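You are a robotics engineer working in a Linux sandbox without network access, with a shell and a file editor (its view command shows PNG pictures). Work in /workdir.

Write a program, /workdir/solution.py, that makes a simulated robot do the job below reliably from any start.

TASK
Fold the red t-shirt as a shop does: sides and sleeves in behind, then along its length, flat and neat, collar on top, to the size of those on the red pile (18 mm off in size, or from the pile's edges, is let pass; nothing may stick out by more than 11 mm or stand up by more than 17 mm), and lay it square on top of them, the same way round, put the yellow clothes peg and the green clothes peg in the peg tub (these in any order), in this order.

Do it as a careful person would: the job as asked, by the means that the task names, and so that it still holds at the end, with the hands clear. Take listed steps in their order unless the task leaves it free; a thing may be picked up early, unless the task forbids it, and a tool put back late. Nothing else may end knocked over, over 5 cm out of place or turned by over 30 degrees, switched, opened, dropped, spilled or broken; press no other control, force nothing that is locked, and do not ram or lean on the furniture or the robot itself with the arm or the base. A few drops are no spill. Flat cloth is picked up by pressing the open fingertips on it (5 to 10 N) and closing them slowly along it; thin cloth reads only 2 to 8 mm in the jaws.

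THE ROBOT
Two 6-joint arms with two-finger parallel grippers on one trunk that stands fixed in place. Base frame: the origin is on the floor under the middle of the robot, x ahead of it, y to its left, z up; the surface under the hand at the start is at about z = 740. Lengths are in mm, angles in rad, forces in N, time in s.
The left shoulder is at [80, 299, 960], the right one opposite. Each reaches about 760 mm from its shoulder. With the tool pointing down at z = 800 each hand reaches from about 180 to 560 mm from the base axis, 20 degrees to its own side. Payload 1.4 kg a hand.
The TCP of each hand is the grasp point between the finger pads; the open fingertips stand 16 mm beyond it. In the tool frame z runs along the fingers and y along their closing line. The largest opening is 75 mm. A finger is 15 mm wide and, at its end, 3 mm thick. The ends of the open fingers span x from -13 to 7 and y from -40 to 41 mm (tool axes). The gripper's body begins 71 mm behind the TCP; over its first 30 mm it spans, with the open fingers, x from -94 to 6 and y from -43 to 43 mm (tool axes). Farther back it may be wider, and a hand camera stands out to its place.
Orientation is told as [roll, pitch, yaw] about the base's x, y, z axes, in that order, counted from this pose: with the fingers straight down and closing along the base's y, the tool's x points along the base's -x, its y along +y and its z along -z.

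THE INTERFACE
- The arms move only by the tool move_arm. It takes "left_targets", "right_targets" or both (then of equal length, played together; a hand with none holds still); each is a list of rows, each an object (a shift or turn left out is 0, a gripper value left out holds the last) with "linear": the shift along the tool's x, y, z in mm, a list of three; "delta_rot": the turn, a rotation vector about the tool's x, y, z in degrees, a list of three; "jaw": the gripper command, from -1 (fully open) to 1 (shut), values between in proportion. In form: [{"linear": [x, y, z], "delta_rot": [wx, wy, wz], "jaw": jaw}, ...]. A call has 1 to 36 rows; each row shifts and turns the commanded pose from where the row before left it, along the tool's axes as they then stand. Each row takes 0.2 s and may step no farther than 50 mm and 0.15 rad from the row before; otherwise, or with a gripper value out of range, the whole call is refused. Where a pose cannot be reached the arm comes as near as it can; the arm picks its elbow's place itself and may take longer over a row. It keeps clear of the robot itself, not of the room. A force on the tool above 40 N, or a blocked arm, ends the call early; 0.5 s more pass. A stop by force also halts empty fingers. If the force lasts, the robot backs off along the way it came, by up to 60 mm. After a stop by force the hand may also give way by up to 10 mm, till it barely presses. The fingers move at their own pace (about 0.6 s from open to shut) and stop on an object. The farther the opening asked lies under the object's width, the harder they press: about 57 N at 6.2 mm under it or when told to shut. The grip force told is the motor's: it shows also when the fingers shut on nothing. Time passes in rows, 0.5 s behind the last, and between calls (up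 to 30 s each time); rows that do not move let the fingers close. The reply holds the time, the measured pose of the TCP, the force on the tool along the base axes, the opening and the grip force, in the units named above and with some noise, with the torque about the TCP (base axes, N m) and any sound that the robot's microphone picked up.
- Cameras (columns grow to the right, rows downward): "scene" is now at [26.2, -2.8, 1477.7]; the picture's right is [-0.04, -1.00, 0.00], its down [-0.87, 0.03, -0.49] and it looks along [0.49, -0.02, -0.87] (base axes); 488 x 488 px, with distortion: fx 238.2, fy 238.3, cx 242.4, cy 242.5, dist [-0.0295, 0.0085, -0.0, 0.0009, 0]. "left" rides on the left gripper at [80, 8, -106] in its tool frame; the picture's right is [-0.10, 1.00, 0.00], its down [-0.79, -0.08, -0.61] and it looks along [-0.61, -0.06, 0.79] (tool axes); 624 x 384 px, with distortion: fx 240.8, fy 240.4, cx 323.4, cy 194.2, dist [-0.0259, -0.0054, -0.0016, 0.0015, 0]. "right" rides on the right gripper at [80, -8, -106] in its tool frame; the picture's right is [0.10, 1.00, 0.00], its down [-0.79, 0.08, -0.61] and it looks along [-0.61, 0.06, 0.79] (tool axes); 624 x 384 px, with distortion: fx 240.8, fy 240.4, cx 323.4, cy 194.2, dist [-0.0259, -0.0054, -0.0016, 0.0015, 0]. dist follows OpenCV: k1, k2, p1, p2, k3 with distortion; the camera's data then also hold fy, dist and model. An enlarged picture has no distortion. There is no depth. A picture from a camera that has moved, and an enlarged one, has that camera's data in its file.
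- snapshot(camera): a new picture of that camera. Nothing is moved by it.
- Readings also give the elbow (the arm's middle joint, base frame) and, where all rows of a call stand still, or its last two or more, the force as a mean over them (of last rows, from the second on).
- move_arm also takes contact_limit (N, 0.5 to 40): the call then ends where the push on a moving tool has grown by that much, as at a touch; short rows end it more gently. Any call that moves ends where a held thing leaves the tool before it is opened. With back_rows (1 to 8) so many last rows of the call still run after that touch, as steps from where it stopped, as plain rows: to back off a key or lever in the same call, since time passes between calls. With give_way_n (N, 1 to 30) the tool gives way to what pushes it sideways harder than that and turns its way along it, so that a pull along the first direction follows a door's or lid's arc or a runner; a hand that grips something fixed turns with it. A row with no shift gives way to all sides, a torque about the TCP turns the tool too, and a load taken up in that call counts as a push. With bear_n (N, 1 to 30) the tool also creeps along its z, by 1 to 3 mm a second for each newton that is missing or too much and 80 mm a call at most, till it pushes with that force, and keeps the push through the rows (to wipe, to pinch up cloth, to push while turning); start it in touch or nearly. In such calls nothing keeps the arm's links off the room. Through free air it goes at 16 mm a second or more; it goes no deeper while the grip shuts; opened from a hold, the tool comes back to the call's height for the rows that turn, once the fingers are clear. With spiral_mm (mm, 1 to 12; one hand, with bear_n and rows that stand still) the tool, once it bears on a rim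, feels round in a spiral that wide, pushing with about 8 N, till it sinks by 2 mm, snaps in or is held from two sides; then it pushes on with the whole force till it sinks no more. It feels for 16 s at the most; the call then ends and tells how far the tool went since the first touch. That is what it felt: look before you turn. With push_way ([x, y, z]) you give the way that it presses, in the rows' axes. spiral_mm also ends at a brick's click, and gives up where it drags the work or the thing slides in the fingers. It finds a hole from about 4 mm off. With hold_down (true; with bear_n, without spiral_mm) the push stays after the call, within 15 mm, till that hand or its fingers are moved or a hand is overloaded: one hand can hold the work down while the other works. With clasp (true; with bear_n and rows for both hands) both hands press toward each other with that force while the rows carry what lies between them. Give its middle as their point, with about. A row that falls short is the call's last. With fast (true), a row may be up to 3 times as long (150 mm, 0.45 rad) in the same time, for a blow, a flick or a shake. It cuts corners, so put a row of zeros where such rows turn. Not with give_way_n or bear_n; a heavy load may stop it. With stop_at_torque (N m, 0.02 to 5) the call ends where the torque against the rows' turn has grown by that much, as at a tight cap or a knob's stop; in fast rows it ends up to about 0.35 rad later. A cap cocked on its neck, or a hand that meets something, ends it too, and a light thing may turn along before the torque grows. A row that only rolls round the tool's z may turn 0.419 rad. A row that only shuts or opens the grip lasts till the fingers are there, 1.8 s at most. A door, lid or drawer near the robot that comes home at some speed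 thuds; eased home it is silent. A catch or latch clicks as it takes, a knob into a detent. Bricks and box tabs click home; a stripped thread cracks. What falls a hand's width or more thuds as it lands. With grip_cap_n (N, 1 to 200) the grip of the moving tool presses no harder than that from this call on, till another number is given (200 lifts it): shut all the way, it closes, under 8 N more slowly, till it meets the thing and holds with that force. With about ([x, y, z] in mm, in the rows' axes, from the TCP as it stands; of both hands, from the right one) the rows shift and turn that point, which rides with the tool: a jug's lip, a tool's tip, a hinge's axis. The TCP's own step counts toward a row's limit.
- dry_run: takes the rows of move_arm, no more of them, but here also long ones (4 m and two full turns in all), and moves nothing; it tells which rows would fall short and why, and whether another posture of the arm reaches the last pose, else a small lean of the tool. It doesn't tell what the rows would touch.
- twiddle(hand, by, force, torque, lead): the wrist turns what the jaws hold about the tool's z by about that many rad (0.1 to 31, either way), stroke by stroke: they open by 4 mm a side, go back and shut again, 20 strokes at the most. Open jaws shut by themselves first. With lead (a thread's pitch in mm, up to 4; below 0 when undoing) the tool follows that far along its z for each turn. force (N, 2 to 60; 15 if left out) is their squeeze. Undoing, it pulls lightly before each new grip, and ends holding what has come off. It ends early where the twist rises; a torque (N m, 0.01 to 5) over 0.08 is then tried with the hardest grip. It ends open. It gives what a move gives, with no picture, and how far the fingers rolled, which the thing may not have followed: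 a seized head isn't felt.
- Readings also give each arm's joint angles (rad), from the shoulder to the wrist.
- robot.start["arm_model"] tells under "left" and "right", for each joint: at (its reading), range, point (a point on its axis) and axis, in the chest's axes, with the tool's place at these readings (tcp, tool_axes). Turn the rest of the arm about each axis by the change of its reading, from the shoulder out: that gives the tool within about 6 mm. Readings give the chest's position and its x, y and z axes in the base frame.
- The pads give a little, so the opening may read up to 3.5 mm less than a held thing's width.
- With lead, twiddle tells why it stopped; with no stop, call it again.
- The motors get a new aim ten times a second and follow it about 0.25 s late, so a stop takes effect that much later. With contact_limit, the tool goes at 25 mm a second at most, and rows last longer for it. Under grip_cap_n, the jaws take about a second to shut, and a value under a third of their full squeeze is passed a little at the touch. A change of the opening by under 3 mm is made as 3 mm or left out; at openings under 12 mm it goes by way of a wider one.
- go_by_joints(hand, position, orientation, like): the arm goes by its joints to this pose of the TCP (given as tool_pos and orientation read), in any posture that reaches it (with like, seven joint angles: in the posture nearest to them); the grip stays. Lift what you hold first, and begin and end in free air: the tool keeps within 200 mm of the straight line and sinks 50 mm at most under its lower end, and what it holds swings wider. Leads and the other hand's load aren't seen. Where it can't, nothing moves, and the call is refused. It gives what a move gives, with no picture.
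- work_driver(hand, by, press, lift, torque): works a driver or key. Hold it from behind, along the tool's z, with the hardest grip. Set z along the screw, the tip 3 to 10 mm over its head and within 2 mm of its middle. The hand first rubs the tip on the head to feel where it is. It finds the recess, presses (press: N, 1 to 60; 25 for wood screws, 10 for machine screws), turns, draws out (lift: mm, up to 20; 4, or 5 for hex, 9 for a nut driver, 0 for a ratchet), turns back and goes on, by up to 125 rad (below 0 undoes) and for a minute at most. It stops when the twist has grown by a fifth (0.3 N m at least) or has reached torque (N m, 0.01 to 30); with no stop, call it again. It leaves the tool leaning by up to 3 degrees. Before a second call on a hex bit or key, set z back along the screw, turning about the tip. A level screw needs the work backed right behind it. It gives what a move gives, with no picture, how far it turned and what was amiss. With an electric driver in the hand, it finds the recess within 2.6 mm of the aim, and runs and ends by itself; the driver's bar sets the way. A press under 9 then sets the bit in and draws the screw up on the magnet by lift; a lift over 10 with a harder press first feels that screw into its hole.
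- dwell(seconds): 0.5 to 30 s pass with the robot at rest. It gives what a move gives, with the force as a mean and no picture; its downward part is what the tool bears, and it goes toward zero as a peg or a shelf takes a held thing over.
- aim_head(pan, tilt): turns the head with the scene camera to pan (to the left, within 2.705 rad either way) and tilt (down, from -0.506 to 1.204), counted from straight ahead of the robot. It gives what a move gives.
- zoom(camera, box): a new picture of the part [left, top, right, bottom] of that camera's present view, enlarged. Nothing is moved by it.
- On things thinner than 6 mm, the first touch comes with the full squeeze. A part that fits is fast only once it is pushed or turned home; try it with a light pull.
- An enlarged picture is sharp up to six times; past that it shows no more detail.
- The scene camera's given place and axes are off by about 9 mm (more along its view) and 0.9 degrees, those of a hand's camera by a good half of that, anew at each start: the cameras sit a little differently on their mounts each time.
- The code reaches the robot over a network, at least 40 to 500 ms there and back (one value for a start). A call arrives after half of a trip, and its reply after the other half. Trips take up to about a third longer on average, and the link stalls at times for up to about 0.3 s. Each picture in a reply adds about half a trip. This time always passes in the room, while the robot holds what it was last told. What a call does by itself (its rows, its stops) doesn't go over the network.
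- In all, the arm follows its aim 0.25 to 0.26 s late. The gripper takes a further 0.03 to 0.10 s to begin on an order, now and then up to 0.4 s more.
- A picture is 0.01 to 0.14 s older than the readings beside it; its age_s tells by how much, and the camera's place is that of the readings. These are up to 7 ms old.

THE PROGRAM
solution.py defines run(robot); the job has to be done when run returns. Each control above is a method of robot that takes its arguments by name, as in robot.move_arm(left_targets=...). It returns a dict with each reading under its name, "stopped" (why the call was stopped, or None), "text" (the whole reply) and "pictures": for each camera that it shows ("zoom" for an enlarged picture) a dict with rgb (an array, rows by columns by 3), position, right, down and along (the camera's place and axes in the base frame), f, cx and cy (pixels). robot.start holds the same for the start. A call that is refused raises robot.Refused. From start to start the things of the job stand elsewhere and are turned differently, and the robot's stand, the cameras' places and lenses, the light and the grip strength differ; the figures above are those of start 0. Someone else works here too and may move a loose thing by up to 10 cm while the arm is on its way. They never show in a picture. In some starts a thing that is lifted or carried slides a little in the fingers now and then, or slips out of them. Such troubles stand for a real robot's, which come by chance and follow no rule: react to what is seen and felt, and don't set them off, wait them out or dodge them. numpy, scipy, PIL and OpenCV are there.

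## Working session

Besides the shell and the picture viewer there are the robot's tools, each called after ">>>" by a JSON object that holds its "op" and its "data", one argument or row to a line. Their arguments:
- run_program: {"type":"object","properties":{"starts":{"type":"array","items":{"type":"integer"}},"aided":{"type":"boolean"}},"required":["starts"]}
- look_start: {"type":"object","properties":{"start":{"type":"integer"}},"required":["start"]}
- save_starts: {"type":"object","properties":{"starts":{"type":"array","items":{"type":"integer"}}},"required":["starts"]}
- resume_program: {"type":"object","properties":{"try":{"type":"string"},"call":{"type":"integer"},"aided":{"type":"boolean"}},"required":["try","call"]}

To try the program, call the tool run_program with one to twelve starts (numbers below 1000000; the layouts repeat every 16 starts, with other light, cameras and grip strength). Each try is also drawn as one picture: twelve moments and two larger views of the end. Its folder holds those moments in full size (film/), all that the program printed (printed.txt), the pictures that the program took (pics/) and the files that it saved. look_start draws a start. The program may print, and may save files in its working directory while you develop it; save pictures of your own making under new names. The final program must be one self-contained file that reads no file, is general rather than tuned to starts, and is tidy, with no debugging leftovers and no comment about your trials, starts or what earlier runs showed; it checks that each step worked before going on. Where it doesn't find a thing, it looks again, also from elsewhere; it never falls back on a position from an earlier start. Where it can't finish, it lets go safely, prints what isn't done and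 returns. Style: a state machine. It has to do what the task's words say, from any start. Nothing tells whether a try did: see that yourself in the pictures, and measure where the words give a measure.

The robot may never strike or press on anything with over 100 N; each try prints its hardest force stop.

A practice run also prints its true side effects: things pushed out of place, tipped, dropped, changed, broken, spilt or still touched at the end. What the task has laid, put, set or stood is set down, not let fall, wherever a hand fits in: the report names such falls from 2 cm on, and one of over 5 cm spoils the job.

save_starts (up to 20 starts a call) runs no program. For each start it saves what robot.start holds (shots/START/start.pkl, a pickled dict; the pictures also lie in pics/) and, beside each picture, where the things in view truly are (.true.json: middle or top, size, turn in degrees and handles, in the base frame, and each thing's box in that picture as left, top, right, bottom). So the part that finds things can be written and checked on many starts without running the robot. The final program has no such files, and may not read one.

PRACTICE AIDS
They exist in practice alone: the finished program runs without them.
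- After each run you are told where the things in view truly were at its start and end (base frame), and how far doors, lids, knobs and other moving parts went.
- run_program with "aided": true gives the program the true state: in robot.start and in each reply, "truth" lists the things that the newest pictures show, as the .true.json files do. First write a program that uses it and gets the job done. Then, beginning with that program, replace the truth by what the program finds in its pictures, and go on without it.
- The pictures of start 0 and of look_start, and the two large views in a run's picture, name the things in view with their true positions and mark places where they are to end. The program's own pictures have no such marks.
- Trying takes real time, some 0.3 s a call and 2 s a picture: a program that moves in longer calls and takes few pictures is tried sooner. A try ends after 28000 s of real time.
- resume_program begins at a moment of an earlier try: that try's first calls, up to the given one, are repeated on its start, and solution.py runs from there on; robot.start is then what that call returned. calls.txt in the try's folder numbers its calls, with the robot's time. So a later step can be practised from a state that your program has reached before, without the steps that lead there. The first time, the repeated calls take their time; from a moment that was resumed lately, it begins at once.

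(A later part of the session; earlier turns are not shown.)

```bash
cd /workdir; cat dev/f4_job.py
```

```text
# ---------------------------------------------------------------- the job

PARK = {"left": (np.array([290.0, 230, 930]), attitude(-0.2)), "right": (np.array([230.0, -540, 930]), attitude(-0.9))}
COLLAR_PART = 242.0     # from the collar to the cross fold
RIDGE = 44.0            # of the cloth on each side of the cross fold, this much stands between the fingers
INSIDE = 48.0           # the cross fold is pinched this far from the edges
INWARD = 0.3            # fingers tipped toward each other by this much keep the hanging sides folded
CREEP = 0.018           # on a pile that is pushed, a shirt creeps ahead by this share of the way
FETCH_FORCE = 13.0
PEG_GRIP, PEG_LIFT = 28.0, 76.0


class Job:
    """The steps of the job. Each raises Trouble if it finds that it has not worked."""

    def __init__(self, robot):
        self.body = Body(robot)
        self.eyes = Eyes(self.body)
        self.left, self.right = self.body.arms["left"], self.body.arms["right"]
        self.shirt = self.home = self.pile = self.tub = self.lane = self.strip = self.load = None
        self.fold = self.hold = None
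        self.pegs, self.push_height = {}, PUSH_HEIGHT
        self.undone = {"shirt": "the shirt is not folded and laid on the pile"}
        self.undone.update({colour: f"the {colour} peg is not in the tub" for colour in PEGS})

    # ------------------------------------------------------------ looking

    def park(self, sides=SIDES):
        self.body.travel({side: PARK[side] for side in sides})

    def gather(self):
        """Draws in a hand that stands far out to its side, so that it does not sweep the room on its way to the table."""
        for (side, arm), sign in zip(self.body.arms.items(), SIGNS):
            (point, tool), parked = arm.goal(), arm.outward(PARK[side][0])
            if sign * (arm.outward(point) - parked) > 0.6:
                for angle in (arm.outward(point), parked):
                    self.body.travel({side: (at(arm.base + 180 * heading(angle), TABLE + 220), tool)})

    def views(self, side, spots, depth, margin):
        """The scene camera's view of some spots, then a hand camera's from over each, with the scene's between."""
        for spot in spots:
            yield self.eyes.close_up(spots, margin)
            try:
                yield self.eyes.look_at(side, at(spot, TABLE + 20), depth)
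            except Barred:
                continue

    def seek(self, name, find, views):
        for view in views:
            found = find(view)
            seen(name, view, found)  # DEV
            if found is not None:
                return found
        raise Trouble(f"the {name} is not to be seen")

    def left_views(self):
        side = 240 if self.tub is None else max(240, self.tub.origin[1] + 40)
        return self.views("left", [(300, 200), (480, 190), (260, 90), (330, side), (560, 80)], 380, 190)

    def see_tub(self):
        self.tub = self.seek("tub", find_tub, self.left_views())

    def see_peg(self, colour):
        self.pegs[colour] = self.seek(colour + " peg", lambda view: find_peg(view, colour), self.left_views())

    def pile_views(self, middle):
        return self.views("right", middle + np.array([[0, 0], [-70, 0], [70, 40]]), 400, 150)

    def see_pile(self, middle):
        """Finds the pile near a point: by its own top shirt, or by the print of the shirt laid on it."""
        def find(view):
            if self.load:
                return find_loaded_pile(view, self.load, Frame(middle, self.pile.angle))
            return find_pile(view, self.strip.frame if self.strip else self.shirt)

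        self.park()
        self.pile = self.seek("pile", find, self.pile_views(middle))

    # ------------------------------------------------------------ getting ready

    def calibrate(self):
        """Finds the spread shirt, and on it how the arms and the cameras truly stand."""
        body, eyes = self.body, self.eyes
        self.gather()
        self.park()
        aims = ((-0.3, 1.0), (-0.1, 1.1), (-0.5, 0.9))
        shirt = self.seek("spread shirt", find_flat_shirt, (eyes.aim(*aim) for aim in aims))
        overview, middle, shots = eyes.close_up(shirt.world(SHIRT)), shirt.origin[1], []
        for side, corners in (("right", ((320, max(middle - 250, -480)), (600, 0))),
                              ("left", ((310, -190), (540, min(middle + 330, 170))))):
            arm = body.arms[side]
            for pose in survey_poses(arm, shirt, *corners, 12):
                try:
                    body.travel({side: pose}, {side: OPEN})
                except Barred:
                    continue
                shots.append((side, arm.joints, eyes.hand_picture(side)))
            self.park([side])
            eyes.fit_mount(side, [picture for hand, _, picture in shots if hand == side])
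        self.shirt, misfits = eyes.fit_arms(shots, shirt)
        log('misfit', misfits, 'shirt', self.shirt.origin, np.degrees(self.shirt.angle))  # DEV
        if np.median(misfits) > 9:
            raise Trouble("the hands' pictures of the shirt do not agree")
        eyes.fit_scene(overview, self.shirt)
        eyes.scene()

    def survey(self):
        """Finds the pile and the tub, and picks a lane for the folding that both hands reach."""
        self.see_pile(self.shirt.world([170, -400]))
        self.home = self.pile
        self.see_tub()
        left_edge = min(17, rim(self.tub, TUB)[:, 1].min() - 30)
        hem = max(205, self.shirt.origin[0] - 45)
        slant = (hem - 205) / 500
        self.lane = Frame((hem, left_edge - STRIP_WIDTH / 2 + 200 * slant), -slant)

    def clear_lane(self):
        """Sets aside any peg that lies in the lane."""
        def gap(peg):
            return room(self.lane.place(Frame((245, 0), 0)), (510, STRIP_WIDTH), rim(peg, PEG))

        for colour in PEGS:
            self.see_peg(colour)
        for colour in PEGS:
            if gap(self.pegs[colour]) > 16:
                continue
            others = np.vstack([rim(self.tub, TUB)] + [rim(self.pegs[c], PEG) for c in PEGS if c != colour])
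            nearest = np.clip(self.shirt.origin[0], 235, 268) + 45
            spots = [Frame(xy, 0) for xy in product(np.arange(nearest, 420, 10),
                                                    self.tub.origin[1] + np.arange(-100, 135, 10))]
            spot = max(spots, key=lambda s: min(gap(s) - 10, room(s, (90, 50), others), 25)
                       - 0.02 * distance(s, self.pegs[colour]))
            self.move_peg(colour, lambda _: spot, TABLE)
            if gap(self.pegs[colour]) < 10:
                raise Trouble(f"the {colour} peg still lies in the way")

    # ------------------------------------------------------------ the shirt

    def take_shirt(self):
        """Pinches the line of the left fold: the left hand at the hem, the right hand at the shoulder."""
        body, left, right = self.body, self.left, self.right
        self.park()
        shirt, share = fit_pattern(self.eyes.close_up(self.shirt.world(SHIRT), 110), Outline([SHIRT]), self.shirt, 120)
        log('shirt again', self.shirt.local(shirt.origin), np.degrees(shirt.angle - self.shirt.angle), share)  # DEV
        if share > 0.5 and distance(shirt, self.shirt) > 8:
            self.shirt = shirt
        shirt, top, us = self.shirt, np.array([450, STRIP_WIDTH / 2]), np.arange(13, 46, 4.0)
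        hem = us[pinch_up(body, "left", [shirt.world([u, top[1]]) for u in us], shirt.angle, 0.9)]
        ridge = left.goal()[1].T @ at(heading(shirt.angle), 0)
        point = at(np.maximum(left.goal()[0][:2] + [3, 0], [215, -np.inf]), CLOTH + 30)
        body.glide({"left": (point, attitude(self.shirt.angle, -0.3, -0.7))})
        for _ in range(4):
            pull = next(d for d in range(400) if right.range_to(shirt.world(top - [d, 0])) < 632)
            if not pull:
                break
            point, shirt = self.draw_nearer(point, shirt, top, pull + 12)
        shoulder = shirt.world(top)
        for lean in (-0.9, -1.05, None):
            try:
                pinch_up(body, "right", [shoulder], 0.7 * right.outward(shoulder) + 0.3 * shirt.angle)
                break
            except Barred:
                if lean is None:
                    raise
                body.glide({"left": (left.goal()[0] + [0, 12, 0], attitude(self.shirt.angle, -0.3, lean))})
        self.fold = SideFold(body, self.lane, (hem, top[0]), ridge)

    def draw_nearer(self, point, shirt, top, pull):
        """Draws the shirt by its hem, back and then up, and looks where its shoulder has come to."""
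        heights = np.arange(330.0)
        hanging = np.sqrt(heights ** 2 + 340 * heights)
        gains = hanging - 170 * np.arcsinh(hanging / 170)
        back = min(pull, point[0] - 215)
        height = np.interp(np.interp(point[2] - CLOTH, heights, gains) + pull - back, gains, heights)
        point = at(point[:2] - [back, 0], CLOTH + height)
        self.body.glide({"left": (point, attitude(self.shirt.angle, -0.3, -0.7))})
        guess = shirt.place(Frame((-pull, 0), 0))
        outward = self.right.outward(guess.world(top))
        self.body.travel({"right": (at(guess.world(top) - 100 * heading(outward - 0.1), CLOTH + 130),
                                    attitude(outward - 0.2, 0.2))})
        corner = Outline([SHIRT], lambda u, v: (u > 300) & (v > 50))
        shirt, share = fit_pattern(self.eyes.hand_view("right"), corner, guess, 70, 0.4)
        log('upper', point, guess.world(top), shirt.world(top), np.degrees(shirt.angle), share)  # DEV
        return point, shirt if share > 0.3 else guess

    def fold_sides(self):
        """Hangs the shirt from the left fold and lays it down to and fro, so that both sides come to lie behind."""
        fold = self.fold
        fold.sweep(fold.hang, 15, (0, 0, -0.7), (0.3, 0.5, 0))
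        fold.sweep(fold.lay_side, 10, (0, -0.1, -0.95), (0.15, 0.5, 0))
        fold.sweep(fold.lay_front, 13, (0, -0.4, -0.3), (0.3, 0.55, -0.2), straight=0)
        withdraw(self.body, SIDES)
        self.see_strip()

    def see_strip(self):
        self.park()
        view = self.eyes.close_up(self.lane.world(rectangle(500, 260) + [250, 0]))
        self.strip = strip = Strip(view, self.lane, self.pile)
        seen('strip', view, strip.frame); log('strip widths', strip.widths, 'length', strip.length, strip.collar, 'edges', strip.edges(245))  # DEV
        if strip.length < 440 or strip.widths.min() < 160 or strip.widths.max() > 250:
            raise Trouble("the sides of the shirt did not fold in")

    def fetch_pile(self):
        """Slides the pile up beside the shirt, where both hands reach over it."""
        outline = self.strip.frame.world(self.strip.outline)
        goal = Frame((max(335, self.shirt.origin[0] + 55), 0), max(self.strip.frame.angle, 0) + 0.05)
        beside = goal.local(outline)
        goal = goal.place(Frame((0, beside[np.abs(beside[:, 0]) < 140, 1].min() - PILE[1] / 2 - 14), 0))
        if "pile" not in self.undone:
            self.see_pile(self.pile.origin)
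            self.home, self.undone["pile"] = self.pile, "the pile is not back in its place"
        for attempt in range(5):
            off = goal.relate(self.pile)
            log('pile off', off.origin, np.degrees(off.angle))  # DEV
            if attempt and abs(off.origin[0]) < 10 and -12 < off.origin[1] < 10 and abs(off.angle) < 0.07:
                return
            aim = goal.place(Frame((0, -min(4, distance(goal, self.pile) / 40)), 0))
            slide(self.body, self.pile, aim, PILE_TOP, FETCH_FORCE)
            self.see_pile(aim.origin)
        if distance(goal, self.pile) > 30:
            raise Trouble("the pile does not come beside the shirt")

    def take_middle(self):
        """Pinches up all layers across the middle of the strip; the first pinch only raises the ridge."""
        body, frame, u = self.body, self.strip.frame, self.strip.collar - COLLAR_PART
        edges = self.strip.edges(u)
        half = max(np.ptp(edges) / 2 - INSIDE, 48)
        line = frame.place(Frame((u, edges.mean()), 0))
        poses = {side: (at(line.world([0, sign * half]), CLOTH + 5), attitude(line.angle - sign * np.pi / 2, 0.5))
                 for side, sign in zip(SIDES, SIGNS)}
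        body.travel({s: (poses[s][0] + at(25 * sign * line.axes[1], 90), poses[s][1]) for s, sign in zip(SIDES, SIGNS)})
        for attempt, force in enumerate((8, 10, 10)):
            pinch(body, poses, 66, force)
            log('grip widths', [arm.width for arm in body.arms.values()])  # DEV
            if attempt and all(arm.holds(5.7 if attempt == 1 else 4.5) for arm in body.arms.values()):
                self.hold = Hold(body, line)
                return
            body.grip(SIDES, 66)
        raise Trouble("the pinch does not take all layers of the shirt")

    def lay_on_pile(self):
        """Lifts the strip by its middle, so that it doubles, and lays it on the pile from the collar end on."""
        creep = CREEP * self.pile.local(self.home.origin)
        hold, pile, hang = self.hold, self.pile.place(Frame([0, 4] - creep, 0.03)), COLLAR_PART - RIDGE
        line, collar = Frame(hold.knot[:2], hold.knot[3]), PILE[0] / 2 + 6

        def over_lane(u, height, trail, inward):
            return [*line.world([u, 0]), TABLE + height, line.angle, trail, inward * INWARD]

        def over_pile(back, height, trail, inward):
            return [*pile.world([collar - back * hang, 0]), PILE_TOP + height * hang, pile.angle, trail, inward * INWARD]

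        back = max(-200, 245 - line.origin[0])
        hold.move([over_lane(-40, 90, 0.1, 0.3), over_lane(back + 60, 130, 0.2, 0.5), over_lane(back, 130, 0.3, 0.5),
                   over_lane(back + 90, 235, 0.2, 1), over_lane(back + 110, 275, 0.2, 1)], 24)
        shot(self, 'c2')  # DEV
        hold.move([over_pile(0.08, 1.17, 0.3, 1), over_pile(-0.07, 1.15, 0.3, 1)], 22)
        shot(self, 'c3')  # DEV
        hold.move([over_pile(*knot) for knot in ((-0.04, 1.0, 0.3, 1), (0.26, 0.885, 0.3, 1), (0.61, 0.6, 0.35, 0.8),
                                                 (0.91, 0.25, 0.35, 0.3), (1.02, 0.06, 0.35, 0))], 16)
        hold.release()

    def check_shirt(self):
        """Measures the folded shirt against the pile."""
        self.park()
        pile = self.pile
        self.load = self.seek("shirt's print", lambda view: find_load(view, pile), self.pile_views(pile.origin))
        view = self.eyes.close_up(pile.world(rectangle(*PILE)), 50)
        seen('load', view, pile)  # DEV
        outline = pile.local(cloth_outline(view, PILE_TOP + 8))
        log('packet', outline.min(axis=0), outline.max(axis=0), np.ptp(outline, axis=0), 'print', self.load.points.mean(axis=0))  # DEV
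        if ((np.abs(outline).max(axis=0) > np.divide(PILE, 2) + 22).any()
                or np.abs(self.load.points.mean(axis=0) - PILE_PRINT).max() > 28):
            raise Trouble("the shirt does not lie square on the pile")
        del self.undone["shirt"]

    def return_pile(self):
        """Pushes the pile, with the shirt on it, back to where it stood."""
        self.see_pile(self.pile.origin)
        for _ in range(12):
            log('home off', self.home.relate(self.pile).origin, np.degrees(self.home.relate(self.pile).angle))  # DEV
            if distance(self.home, self.pile) < 20:
                break
            try:
                self.pile = shove(self.body, self.pile, self.home, self.push_height)
            except Barred:
                log('shove barred')  # DEV
                break
            except Trouble:
                self.push_height += 3
                raise
            self.see_pile(self.pile.origin)
        if distance(self.home, self.pile) > 38 or abs(self.home.relate(self.pile).angle) > 0.4:
            raise Trouble("the pile is not back in its place")
        self.undone.pop("pile", None)

    # ------------------------------------------------------------ the pegs

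    def take_peg(self, colour, goal, level):
        """Grips a peg, after a last look from just above it, and lifts it. Returns the hand's attitude on it."""
        body, arm = self.body, self.left
        for _ in range(5):
            peg = self.pegs[colour]
            z = TUB_FLOOR if room(self.tub, TUB, peg.origin) < 0 else TABLE
            pose = peg_grip(arm, peg, z, goal, level)
            if pose is None:
                raise Trouble(f"the {colour} peg is out of reach")
            body.travel({"left": (pose[0] + 75 * UP, pose[1])}, {"left": 48})
            view = self.eyes.hand_view("left")
            found = find_peg(view, colour)
            seen(colour + ' peg', view, found)  # DEV
            if found is None:
                self.see_peg(colour)
                continue
            self.pegs[colour] = found
            if distance(found, peg) < 12 and abs(np.sin(found.angle - peg.angle)) < 0.2:
                break
        else:
            raise Trouble(f"the {colour} peg does not stay in view")
        point = at(found.origin, pose[0][2])
        tool = spun(pose[1], wrap(2 * (found.angle - peg.angle)) / 2)
        log('peg pose', point, np.degrees(facing(tool)), tool[:, 2] * 100)  # DEV
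        body.follow({"left": [(point + height * UP, tool) for height in (60, 45, 30, 18, 8, 0)]})
        body.grip(["left"], 0, grip_cap_n=PEG_GRIP)
        body.follow({"left": [(point + share * PEG_LIFT * UP, tool) for share in fractions(4)]})
        if not arm.holds(10):
            raise Trouble(f"the {colour} peg is not in the fingers")
        return unspun(tool)

    def move_peg(self, colour, find_goal, level):
        """Carries a peg low to a goal and sets it down there. find_goal is given the hand's view, if there is one."""
        body, arm, goal = self.body, self.left, find_goal(None)
        grip = self.take_peg(colour, goal, level)
        for _ in range(4):
            pose = peg_pose(arm, goal, level + 2, grip)[1]
            if pose is None:
                raise Trouble(f"the place for the {colour} peg is out of reach")
            point, tool = pose
            body.travel({"left": (at(point, TABLE + 2 + PEG_LIFT), tool)})
            err(body, "left")  # DEV
            before, goal = goal, find_goal(self.eyes.hand_view("left"))
            if not arm.holds(10):
                raise Trouble(f"the {colour} peg slipped out of the fingers")
            if distance(before, goal) < 12 and abs(np.sin(goal.angle - before.angle)) < 0.15:
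                break
        point = at(goal.origin, point[2] + PEG[0] / 2 * abs((tool @ grip.T)[2, 0]))
        tool = spun(tool, wrap(2 * (goal.angle - before.angle)) / 2)
        body.follow({"left": [(point + height * UP, tool) for height in (62, 48, 34, 22, 10, 0)]})
        err(body, "left")  # DEV
        body.grip(["left"], arm.width + 13, grip_cap_n=200)
        body.follow({"left": [(point + height * UP, tool) for height in (12, 30, 55, 85)]})
        self.pegs[colour] = goal
        self.see_near(colour)

    def see_near(self, colour):
        """Looks for a peg with the left hand as it stands, and failing that from elsewhere."""
        views = chain([self.eyes.hand_view("left")], self.left_views())
        self.pegs[colour] = self.seek(colour + " peg", lambda view: find_peg(view, colour), views)

    def in_tub(self, colour):
        return bool((np.abs(self.tub.local(rim(self.pegs[colour], PEG))) < np.divide(TUB, 2) + 4).all())

    def berth(self, colour, view):
        """The place for a peg along one side of the tub: the side that the other peg leaves free."""
        if view is not None:
            tub = find_tub(view)
            seen('tub', view, tub)  # DEV
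            self.tub = tub or self.seek("tub", find_tub, self.left_views())
        other = next(self.pegs[c] for c in PEGS if c != colour)
        away = other.origin if room(self.tub, TUB, other.origin) < 0 else self.left.base
        return self.tub.place(Frame((0, -np.copysign(17, self.tub.local(away)[1])), 0))

    def put_pegs(self):
        """Puts each peg in the tub, unless it is seen to lie there."""
        self.park()
        self.see_tub()
        for colour in PEGS:
            self.see_peg(colour)
        for colour in PEGS:
            if not self.in_tub(colour):
                self.move_peg(colour, lambda view: self.berth(colour, view), TUB_FLOOR)
            if not self.in_tub(colour):
                raise Trouble(f"the {colour} peg does not lie in the tub")
            self.undone.pop(colour, None)

    # ------------------------------------------------------------ ending

    def let_go(self):
        """Sets down what the hands hold, opens them and takes them clear."""
        def ground(point, tool):
            lowest = min(0, ((HAND_PARTS[:, :3] - TIP) @ tool[2] - HAND_PARTS[:, 3] - 15).min())
            for frame, size, level in ((self.pile, np.add(PILE, 40), PILE_TOP + 12), (self.tub, np.add(TUB, 20), TUB_RIM)):
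                if frame is not None and room(frame, size, point) < 0:
                    return level - lowest
            return TABLE + 6 - lowest

        def shift(sides, height):
            goals = {side: self.body.arms[side].goal() for side in sides}
            if goals:
                self.body.glide({s: (at(point, height(point, tool)), tool) for s, (point, tool) in goals.items()})

        self.body.wait(0.6)
        holding = [side for side, arm in self.body.arms.items() if arm.holds()]
        for step in (lambda: shift(holding, ground), lambda: self.body.grip(SIDES, 45, grip_cap_n=200),
                     lambda: shift(SIDES, lambda point, _: max(point[2], TABLE + 150)),
                     lambda: self.park(["left"]), lambda: self.park(["right"])):
            try:
                step()
            except (Trouble, self.body.robot.Refused):
                continue


# state: (tries, the state that follows, the state to go on with when all tries have failed)
STATES = {
    "calibrate": (2, "survey", None),
    "survey": (2, "clear_lane", None),
    "clear_lane": (3, "take_shirt", "take_shirt"),
    "take_shirt": (2, "fold_sides", "put_pegs"),
    "fold_sides": (1, "fetch_pile", "put_pegs"),
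    "fetch_pile": (2, "take_middle", "return_pile"),
    "take_middle": (2, "lay_on_pile", "return_pile"),
    "lay_on_pile": (1, "check_shirt", "check_shirt"),
    "check_shirt": (1, "return_pile", "return_pile"),
    "return_pile": (3, "put_pegs", "put_pegs"),
    "put_pegs": (5, None, None),
}


def run(robot):
    job, state, failures = Job(robot), "calibrate", 0
    while state:
        tries, following, fallback = STATES[state]
        try:
            getattr(job, state)()
            state, failures = following, 0
        except (Trouble, robot.Refused) as trouble:
            print(f"{state}: {str(trouble)[:200]}")
            job.let_go()
            state, failures = (state, failures + 1) if failures + 1 < tries else (fallback, 0)
    job.let_go()
    print("Not done: " + "; ".join(job.undone.values()) + "." if job.undone else "Done.")
```

```bash
cd /workdir; sed -n 305,400p dev/f1_core.py; cat dev/f2_see.py
```

```text
        tips = np.outer(np.arange(0.015, yield_by, 0.015), [1, -1]).ravel()
        others = TURNS[np.linalg.norm(TURNS, axis=1) < yield_by]
        turns = np.vstack([tips[:, None] * at(heading(self.outward(point) - np.pi / 2), 0), others])
        order = np.argsort(np.r_[np.abs(tips), 1.4 * np.linalg.norm(others, axis=1) + 0.05])
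        return self.first_of(point, Rotation.from_rotvec(turns[order]).as_matrix() @ tool)

    def reach(self, pose, yield_by=0.0):
        q = self.solve(pose, yield_by)
        if q is None:
            raise Barred(f"the {self.side} hand cannot reach {np.round(pose[0])}")
        return q


def clearance(balls, others):
    return float((np.linalg.norm(balls[:, None, :3] - others[:, :3], axis=2) - balls[:, 3:] - others[:, 3]).min())


class Body:
    """Moves the arms along true poses, making up for the joints' friction."""

    def __init__(self, robot):
        self.robot = robot
        self.arms = {side: Arm(side, robot.start) for side in SIDES}

    def take(self, reply):
        for arm in self.arms.values():
            arm.read(reply)
        return reply

    def wait(self, seconds):
        return self.take(self.robot.dwell(seconds=seconds))

    def send(self, tracks, widths=None, **options):
        """Commands joint tracks of equal length as rows, with an opening for each row if given."""
        poses = {s: [self.arms[s].command] + [self.arms[s].chain(q)[:2] for q in tracks[s]] for s in tracks}
        rows, reached = {s: [] for s in tracks}, {s: [] for s in tracks}
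        for i in range(len(next(iter(tracks.values())))):
            strides = [stride(poses[s][i], poses[s][i + 1]) for s in tracks]
            parts = int(max(max(length / 49, angle / 0.147) for length, angle in strides)) + 1
            for s in tracks:
                before = poses[s][i]
                for k in range(1, parts + 1):
                    after = blend(poses[s][i], poses[s][i + 1], k / parts)
                    row = step_row(before, after)
                    if widths and s in widths:
                        row["jaw"] = jaw(widths[s][i])
                    rows[s].append(row)
                    reached[s].append(after)
                    before = after
        total = len(next(iter(rows.values())))
        for first in range(0, total, 36):
            targets = {s + "_targets": rows[s][first:first + 36] for s in tracks}
            verdict = self.robot.dry_run(**targets)["text"]
            if "fall short" in verdict:
                if not first:
                    raise Barred(verdict)
                for s in tracks:
                    self.arms[s].aim = self.arms[s].joints
                raise Trouble(verdict)
            reply = self.take(self.robot.move_arm(**targets, **options))
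            for s in tracks:
                self.arms[s].command = reached[s][min(first + 36, total) - 1]
                if widths and s in widths:
                    self.arms[s].opening = widths[s][-1]
            if reply["stopped"] or "out of reach" in reply["text"]:
                for s in tracks:
                    self.arms[s].rest()
                raise Trouble(reply["stopped"] or "a hand could not go all the way")
        return reply

    def run(self, tracks, widths=None, settle=True, **options):
        """Runs joint tracks, each joint commanded ahead by its friction for as long as it turns."""
        commands = {}
        for side, track in tracks.items():
            arm = self.arms[side]
            steps = np.diff([arm.joints] + list(track), axis=0)
            commands[side] = [q + arm.friction(q) * np.clip(step / 0.003, -1, 1) for q, step in zip(track, steps)]
            commands[side] += [commands[side][-1], track[-1]] if settle else [track[-1]]
        reply = self.send(commands, {s: list(w) + [w[-1]] * 2 for s, w in (widths or {}).items()}, **options)
        for side, track in tracks.items():
            self.arms[side].aim = track[-1]
        return reply

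    def follow(self, paths, widths=None, yield_by=1.8, **options):
        """Takes the fingertips through poses, one a row. Where a pose is out of reach, the attitude gives."""
        tracks = {s: [self.arms[s].reach(pose, yield_by) for pose in paths[s]] for s in paths}
        return self.run(tracks, widths, **options)

    def glide(self, goals, step=25.0, widths=None, **options):
        """Straight lines to poses."""
        starts = {side: self.arms[side].goal() for side in goals}
        strides = [stride(starts[side], goals[side]) for side in goals]
        count = int(max(max(length / step, angle / 0.09) for length, angle in strides)) + 1
        paths = {s: [blend(starts[s], goals[s], (i + 1) / count) for i in range(count)] for s in goals}
        return self.follow(paths, {s: [w] * count for s, w in (widths or {}).items()}, **options)



# ---------------------------------------------------------------- finding things

TUB, PEG, PILE = (135.0, 100.0), (80.0, 23.0), (244.0, 215.0)
TUB_FLOOR, TUB_RIM, PILE_TOP = TABLE + 4, TABLE + 40, TABLE + 41
PEGS = ("green", "yellow")
GRID, CELL = Frame((120, -950), 0), 1.5
COLOURS = {
    "yellow": lambda r, g, b: (b < 0.58 * g) & (g > 0.6 * r) & (g < 1.05 * r) & (r > 45),
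    "print": lambda r, g, b: (b < 0.68 * g) & (g > 0.6 * r) & (g < 1.05 * r) & (r > 45),
    "green": lambda r, g, b: (g > 1.12 * r + 2) & (g > 1.1 * b) & (g > 30),
    "blue": lambda r, g, b: (b > 1.35 * r) & (b > 1.1 * g) & (b > 30),
}

# A shirt of the pile from above, about its middle: the collar end, the print and the lettering.
PILE_MARKS = Outline([
    np.array([[60, 103], [80, 105], [89, 100], [94, 91], [110, 91], [114, 25], [110, 24], [108, -26], [116, -46],
              [106, -56], [103, -89], [100, -95], [93, -95], [88, -105], [60, -106]], float),
    np.array([[-3, 44.5], [-82.5, 40], [-83.5, -37.5], [-2.5, -35]]),
    np.array([[-95.5, 60], [-125, 60], [-125, -54], [-96, -54]]),
], lambda u, v: (u > 62) | ((u < 0) & (u > -98)))
STRIP_LENGTH, PRINT_TO_COLLAR = 489.0, 155.0
PILE_PRINT = np.array([-43.0, 3.0])
PILE_LEVEL, LOAD_LEVEL = PILE_TOP - 9, PILE_TOP + 26   # the print of its top shirt, and of one more laid on it


def rim(frame, size):
    """Points round a rectangle centred on a frame."""
    return Outline([frame.world(rectangle(*size))]).points[::6]


def table_plan(view, z):
    return view.plan(GRID, np.arange(0, 750, CELL), np.arange(0, 1550, CELL), z)


def contours(mask):
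    """The outlines of a mask's patches on the table plan, the largest first."""
    lines, links = cv2.findContours(mask.astype(np.uint8), cv2.RETR_CCOMP, cv2.CHAIN_APPROX_NONE)
    outer = [line for i, line in enumerate(lines) if links[0, i, 3] < 0]
    return [GRID.world(line[:, 0, ::-1] * CELL) for line in sorted(outer, key=cv2.contourArea, reverse=True)[:12]]


def patches(view, colour, z):
    """The patches of a colour on the level z: the frame, size and outline of each, and the share of red round it.

    What lies outside the picture counts as red.
    """
    plan = table_plan(view, z)
    red = is_red(plan) | ~plan.any(axis=2)
    mask = cv2.morphologyEx(COLOURS[colour](*channels(plan)).astype(np.uint8), cv2.MORPH_CLOSE,
                            cv2.getStructuringElement(cv2.MORPH_ELLIPSE, (9, 9)))
    for points in contours(cv2.morphologyEx(mask, cv2.MORPH_OPEN, np.ones((3, 3)))):
        centre, size, angle = cv2.minAreaRect(points.astype(np.float32))
        frame, size = Frame(centre, np.radians(angle) + (size[1] > size[0]) * np.pi / 2), np.sort(size)[::-1] + CELL
        around = np.clip(GRID.local(rim(frame, size + 16)) / CELL, 0, np.array(red.shape) - 1).astype(int)
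        yield frame, size, red[tuple(around.T)].mean(), points


def find_peg(view, colour):
    """The place of a peg, with u along it, or None."""
    for frame, (length, width), red, points in patches(view, colour, TABLE + 9):
        steep = np.linalg.norm(frame.origin - view.place[:2]) < 2.5 * (view.place[2] - TABLE)
        if steep and 58 < length < 108 and 12 < width < 44 and (colour != "yellow" or red < 0.35):
            moments = cv2.moments(points.astype(np.float32))
            return Frame(frame.origin, np.arctan2(2 * moments["mu11"], moments["mu20"] - moments["mu02"]) / 2)
    return None


def find_tub(view):
    """The place of the tub, with u along it, or None. The sides away from the camera show the bare rim."""
    for frame, size, _, _ in patches(view, "blue", TUB_RIM):
        for turned, extents in ((0, size), (np.pi / 2, size[::-1])):
            box, extra = Frame(frame.origin, frame.angle + turned), extents - TUB
            camera = box.local(view.place)
            wall = np.maximum(np.abs(camera) - np.divide(TUB, 2), 0) * 40 / (view.place[2] - TABLE)
            if (extra > -14).all() and (extra < wall + 12).all():
                return Frame(box.world(-np.sign(camera) * np.clip(extra, 0, wall) / 2), box.angle)
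    return None


def find_prints(view, z):
    """The outlines of the shirts' square prints on the level z."""
    return [points for _, size, red, points in patches(view, "print", z) if size[0] < 110 and size[1] > 62 and red > 0.5]


def fit_pattern(view, outline, guess, reach=80, turns=0.6, z=CLOTH):
    """The frame, near a guess, in which the cloth's edges lie on an outline; and the share of that which is seen."""
    cell, centre = 3.0, outline.points.mean(axis=0)
    half = int(np.linalg.norm(outline.points - centre, axis=1).max() / cell) + 6
    span = np.arange(-half - int(reach / cell), half + int(reach / cell) + 1) * cell
    plan = view.plan(Frame(guess.world(centre), 0), span, span, z)
    red = is_red(plan)
    signs = (red * 1.0 - (~red & (plan[..., 0] > 90))).astype(np.float32)
    best = (-np.inf, guess)
    for angle in guess.angle + np.arange(-turns, turns + 0.01, 0.04):
        weights = np.zeros((2 * half + 1,) * 2, np.float32)
        for gap in (-12, -8, -4, 4, 8, 12):
            cells = np.round(Frame((0, 0), angle).world(outline.points - centre + gap * outline.normals) / cell)
            weights[tuple(cells.astype(int).T + half)] = np.sign(gap)
        _, score, _, (col, row) = cv2.minMaxLoc(cv2.matchTemplate(signs, weights, cv2.TM_CCORR))
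        middle = guess.world(centre) + span[[row + half, col + half]]
        best = max(best, (score / np.abs(weights).sum(), Frame(middle - Frame((0, 0), angle).world(centre), angle)),
                   key=lambda fit: fit[0])
    frame, pixels = best[1], red_edges(view.rgb)
    if len(pixels) < 30:
        return frame, 0.0
    edges = view.onto(pixels, z)
    tree, marks, normals = cKDTree(edges), outline.points[::3], outline.normals[::3]
    for scale in (4, 3, 3, 2, 2, 2):
        gap, nearest = tree.query(frame.world(marks))
        errors = dot(frame.local(edges[nearest]) - marks, normals)
        slopes = np.c_[normals, marks[:, 0] * normals[:, 1] - marks[:, 1] * normals[:, 0]]
        weighted = slopes.T / ((1.5 * scale) ** 2 + gap ** 2) * (gap < 5 * scale)
        change = np.linalg.solve(weighted @ slopes + 1e-6 * np.eye(3), weighted @ errors)
        frame = Frame(frame.world(change[:2]), frame.angle + change[2])
    return frame, float(np.mean(gap < 5))


def find_flat_shirt(view):
    """The place of the spread shirt (origin in the middle of the hem, u toward the collar), or None."""
    cell, reach = 6.0, 60
    xs, ys = np.arange(-100, 1100, cell), np.arange(-1000, 700, cell)
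    red = is_red(view.plan(Frame((0, 0), 0), xs, ys, CLOTH)).astype(np.float32)
    best = (0.0, None)
    for angle in np.radians(np.arange(-180, 180, 4)):
        shape = np.zeros((2 * reach + 1,) * 2, np.float32)
        corners = Frame((0, 0), angle).world(SHIRT - [250, 0]) / cell + reach
        cv2.fillPoly(shape, [np.round(corners[:, ::-1]).astype(np.int32)], 1.0)
        weights = 1.5 * shape - 0.5 * cv2.dilate(shape, np.ones((9, 9)))
        _, score, _, (col, row) = cv2.minMaxLoc(cv2.matchTemplate(red, weights, cv2.TM_CCORR))
        middle = np.array([xs[row + reach], ys[col + reach]])
        best = max(best, (score / shape.sum(), Frame(middle - 250 * heading(angle), angle)), key=lambda b: b[0])
    return best[1] if best[0] > 0.7 else None


def find_pile(view, shirt):
    """The place of the pile's top shirt (origin in its middle, u toward the collar), or None."""
    for mark in find_prints(view, PILE_LEVEL):
        if abs(shirt.local(mark.mean(axis=0))[1]) > 130:
            frame, share = fit_pattern(view, PILE_MARKS, Frame(mark.mean(axis=0) - PILE_PRINT, 0), 60, 0.8, PILE_LEVEL)
            log('pile share', round(share, 2))  # DEV
            if share > 0.6:
                return frame
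    return None


def find_load(view, pile):
    """The outline, in the pile's terms, of the print of the shirt that was laid on it, or None."""
    for mark in find_prints(view, LOAD_LEVEL):
        if room(pile, PILE, mark.mean(axis=0)) < 0:
            return Outline([cv2.approxPolyDP(pile.local(mark).astype(np.float32), 1.6, True)[:, 0]])
    return None


def find_loaded_pile(view, load, guess):
    """The place of the pile, by the print of the shirt that was laid on it, or None."""
    shift = Frame((0, 0), guess.angle).world(load.points.mean(axis=0))
    for middle in [mark.mean(axis=0) - shift for mark in find_prints(view, LOAD_LEVEL)] + [guess.origin]:
        frame, share = fit_pattern(view, load, Frame(middle, guess.angle), 60, 0.6, LOAD_LEVEL)
        log('load share', round(share, 2))  # DEV
        if share > 0.7:
            return frame
    return None


def cloth_outline(view, z, pile=None):
    """Points round the largest red patch on the level z, leaving out the pile if its place is given."""
    red = is_red(table_plan(view, z)).astype(np.uint8)
    if pile is not None:
        box = [at(corner, level) for corner in pile.world(rectangle(*np.add(PILE, 12))) for level in (TABLE, PILE_TOP)]
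        cells = np.round(GRID.local(view.onto(view.project(box), z)) / CELL).astype(np.int32)
        cv2.fillConvexPoly(red, cv2.convexHull(cells[:, ::-1].copy()), 0)
    red = cv2.morphologyEx(red, cv2.MORPH_OPEN, np.ones((3, 3)))
    found = contours(cv2.morphologyEx(red, cv2.MORPH_CLOSE, np.ones((3, 3))))
    if not found:
        raise Trouble("the shirt is not in view")
    return found[0]


def border(points, start, end, sign):
    """The straight line v = offset + slope * u along one side of an outline, between two values of u."""
    us = np.arange(start, end, 6.0)
    near = np.abs(points[:, 0] - us[:, None]) < 3
    seen = near.any(axis=1)
    if seen.sum() < 5:
        raise Trouble("an edge of the shirt is not in view")
    us, vs = us[seen], sign * np.where(near, sign * points[:, 1], -np.inf).max(axis=1)[seen]
    weights = np.ones(len(us))
    for _ in range(10):
        slope, offset = np.polyfit(us, vs, 1, w=weights)
        weights = (1 + ((vs - offset - slope * us) / 3) ** 2) ** -0.5
    return np.array([offset, slope])


class Strip:
    """The shirt with its sides folded in. Its frame lies in the middle of the hem, with u toward the collar.

    The collar's u is reckoned from the outline, from the print and from the hem; the middle value counts.
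    """

    def __init__(self, view, guess, pile):
        outline = cloth_outline(view, TABLE + 5, pile)
        left, right = (border(guess.local(outline), 30, 440, sign) for sign in SIGNS)
        offset, slope = (left + right) / 2
        frame = guess.place(Frame((0, offset), np.arctan(slope)))
        self.frame = frame.place(Frame((border(frame.local(outline)[:, ::-1], -85, 85, -1)[0], 0), 0))
        self.outline = self.frame.local(outline)
        self.length = self.outline[:, 0].max()
        self.widths = np.array([(left - right) @ [1, u] for u in (30, 440)])
        prints = [self.frame.local(mark.mean(axis=0)) for mark in find_prints(view, TABLE + 5)]
        log('prints', prints)  # DEV
        self.collar = np.median([self.length, STRIP_LENGTH] + [u + PRINT_TO_COLLAR for u, v in prints if abs(v) < 60])

    def edges(self, u):
        """The v of the left and the right edge."""
        return np.array([border(self.outline, u - 45, u + 45, sign) @ [1, u] for sign in SIGNS])
```

```bash
cd /workdir; sed -n 400,425p dev/f1_core.py; python3 dev/onpile.py 039 >/dev/null 2>&1 || (cd dev; python3 onpile.py 039); ls runs | tail -20; cat dev/onpile.py; cat dev/sides.py
```

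```text
    def travel(self, goals, widths=None, **options):
        """Goes through free air by the joints, arching where the hand would dip on the way."""
        ends, count = {}, 1
        for side, goal in goals.items():
            arm = self.arms[side]
            ends[side] = arm.reach(goal, 1.0)
            length, angle = stride(arm.goal(), goal)
            count = max(count, int(max(length / 38, angle / 0.11, np.abs(ends[side] - arm.aim).max() / 0.12)) + 1)
        tracks = {}
        for side, goal in goals.items():
            arm, tracks[side] = self.arms[side], []
            floor = min(arm.goal()[0][2], goal[0][2])
            for i in range(1, count + 1):
                q = arm.aim + (ends[side] - arm.aim) * i / count
                point, tool = arm.pose(q)
                raised = arm.solve((at(point, floor), tool), 1.0) if point[2] < floor - 3 else None
                tracks[side].append(q if raised is None else raised)
        return self.run(tracks, {s: [w] * count for s, w in (widths or {}).items()}, **options)

    def grip(self, sides, opening, **options):
        """Sets the opening of some hands and leaves the arms as they are."""
        for side in sides:
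            self.arms[side].opening = opening
        return self.take(self.robot.move_arm(**{s + "_targets": [{"jaw": jaw(opening)}] for s in sides}, **options))

038_start14
038_start2
038_start3
038_start4
038_start5
038_start6
038_start7
038_start9
039_start130
039_start131
039_start132
039_start133
039_start134
039_start135
039_start137
039_start138
039_start139
039_start140
039_start141
039_start142
"""onpile.py RUN [GLOB] [z] -> top views in the pile's frame (as the program saw it)"""
import sys,re,glob,os; sys.path.insert(0,'/workdir/dev')
from tops import *
run=sys.argv[1]; name=sys.argv[2] if len(sys.argv)>2 else 'v*_load'; z=float(sys.argv[3]) if len(sys.argv)>3 else 793; ims=[]
only=os.environ.get('ONLY','').split()
for d in sorted(glob.glob(f'/workdir/runs/{run}*'),key=lambda d:int(re.findall(r'\d+',d)[-1])):
    fs=sorted(glob.glob(f'{d}/{name}.pkl')); st=f'{d}/state_check_shirt.pkl'
    if only and d.split('start')[-1] not in only: continue
    if not fs or not os.path.exists(st): continue
    p=pickle.load(open(st,'rb'))['job']['pile'][1]; F=Frame(p['origin'],p['angle']); s=float(os.environ.get('S',0.75))
    im=view(fs[0]).plan(F,np.arange(170,-170,-s),np.arange(160,-160,-s),z).copy()
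    for g,c in ((0,(0,0,255)),(18,(0,160,0))):
        cv2.rectangle(im,(int((160-107.5-g)/s),int((170-122-g)/s)),(int((160+107.5+g)/s),int((170+122+g)/s)),c,1)
    cv2.putText(im,d.split('start')[-1],(4,16),0,0.6,(0,0,0),2); ims.append(im)
grid(ims,min(int(os.environ.get('C',4)),len(ims)))
"""sides.py RUN NAME: side views, rectified onto the pile's middle plane"""
import sys,re,glob,os; sys.path.insert(0,'/workdir/dev')
from tops import *
ims=[]
for d in sorted(glob.glob(f'/workdir/runs/{sys.argv[1]}*'),key=lambda d:int(re.findall(r'\d+',d)[-1])):
    f=f'{d}/{sys.argv[2]}.pkl'
    if not os.path.exists(f): continue
    p=pickle.load(open(f'{d}/state_check_shirt.pkl','rb'))['job']['pile'][1]; F=Frame(p['origin'],p['angle']); v=view(f); s=0.6
    us,zs=np.arange(190,-190,-s),np.arange(850,715,-s); U,Z=np.meshgrid(us,zs)
    P=np.dstack([F.world(np.stack([U,0*U+float(os.environ.get('V',40))],-1)),Z]); px=v.project(P).astype(np.float32)
    im=cv2.remap(v.rgb,px[...,0],px[...,1],cv2.INTER_CUBIC)
    for z in (781,802,819): im[int((850-z)/s),::6]=(0,0,255)
    cv2.putText(im,d.split('start')[-1]+f' cam z {v.place[2]:.0f}',(4,16),0,0.6,(0,0,0),2); ims.append(im)
grid(ims,3)
```

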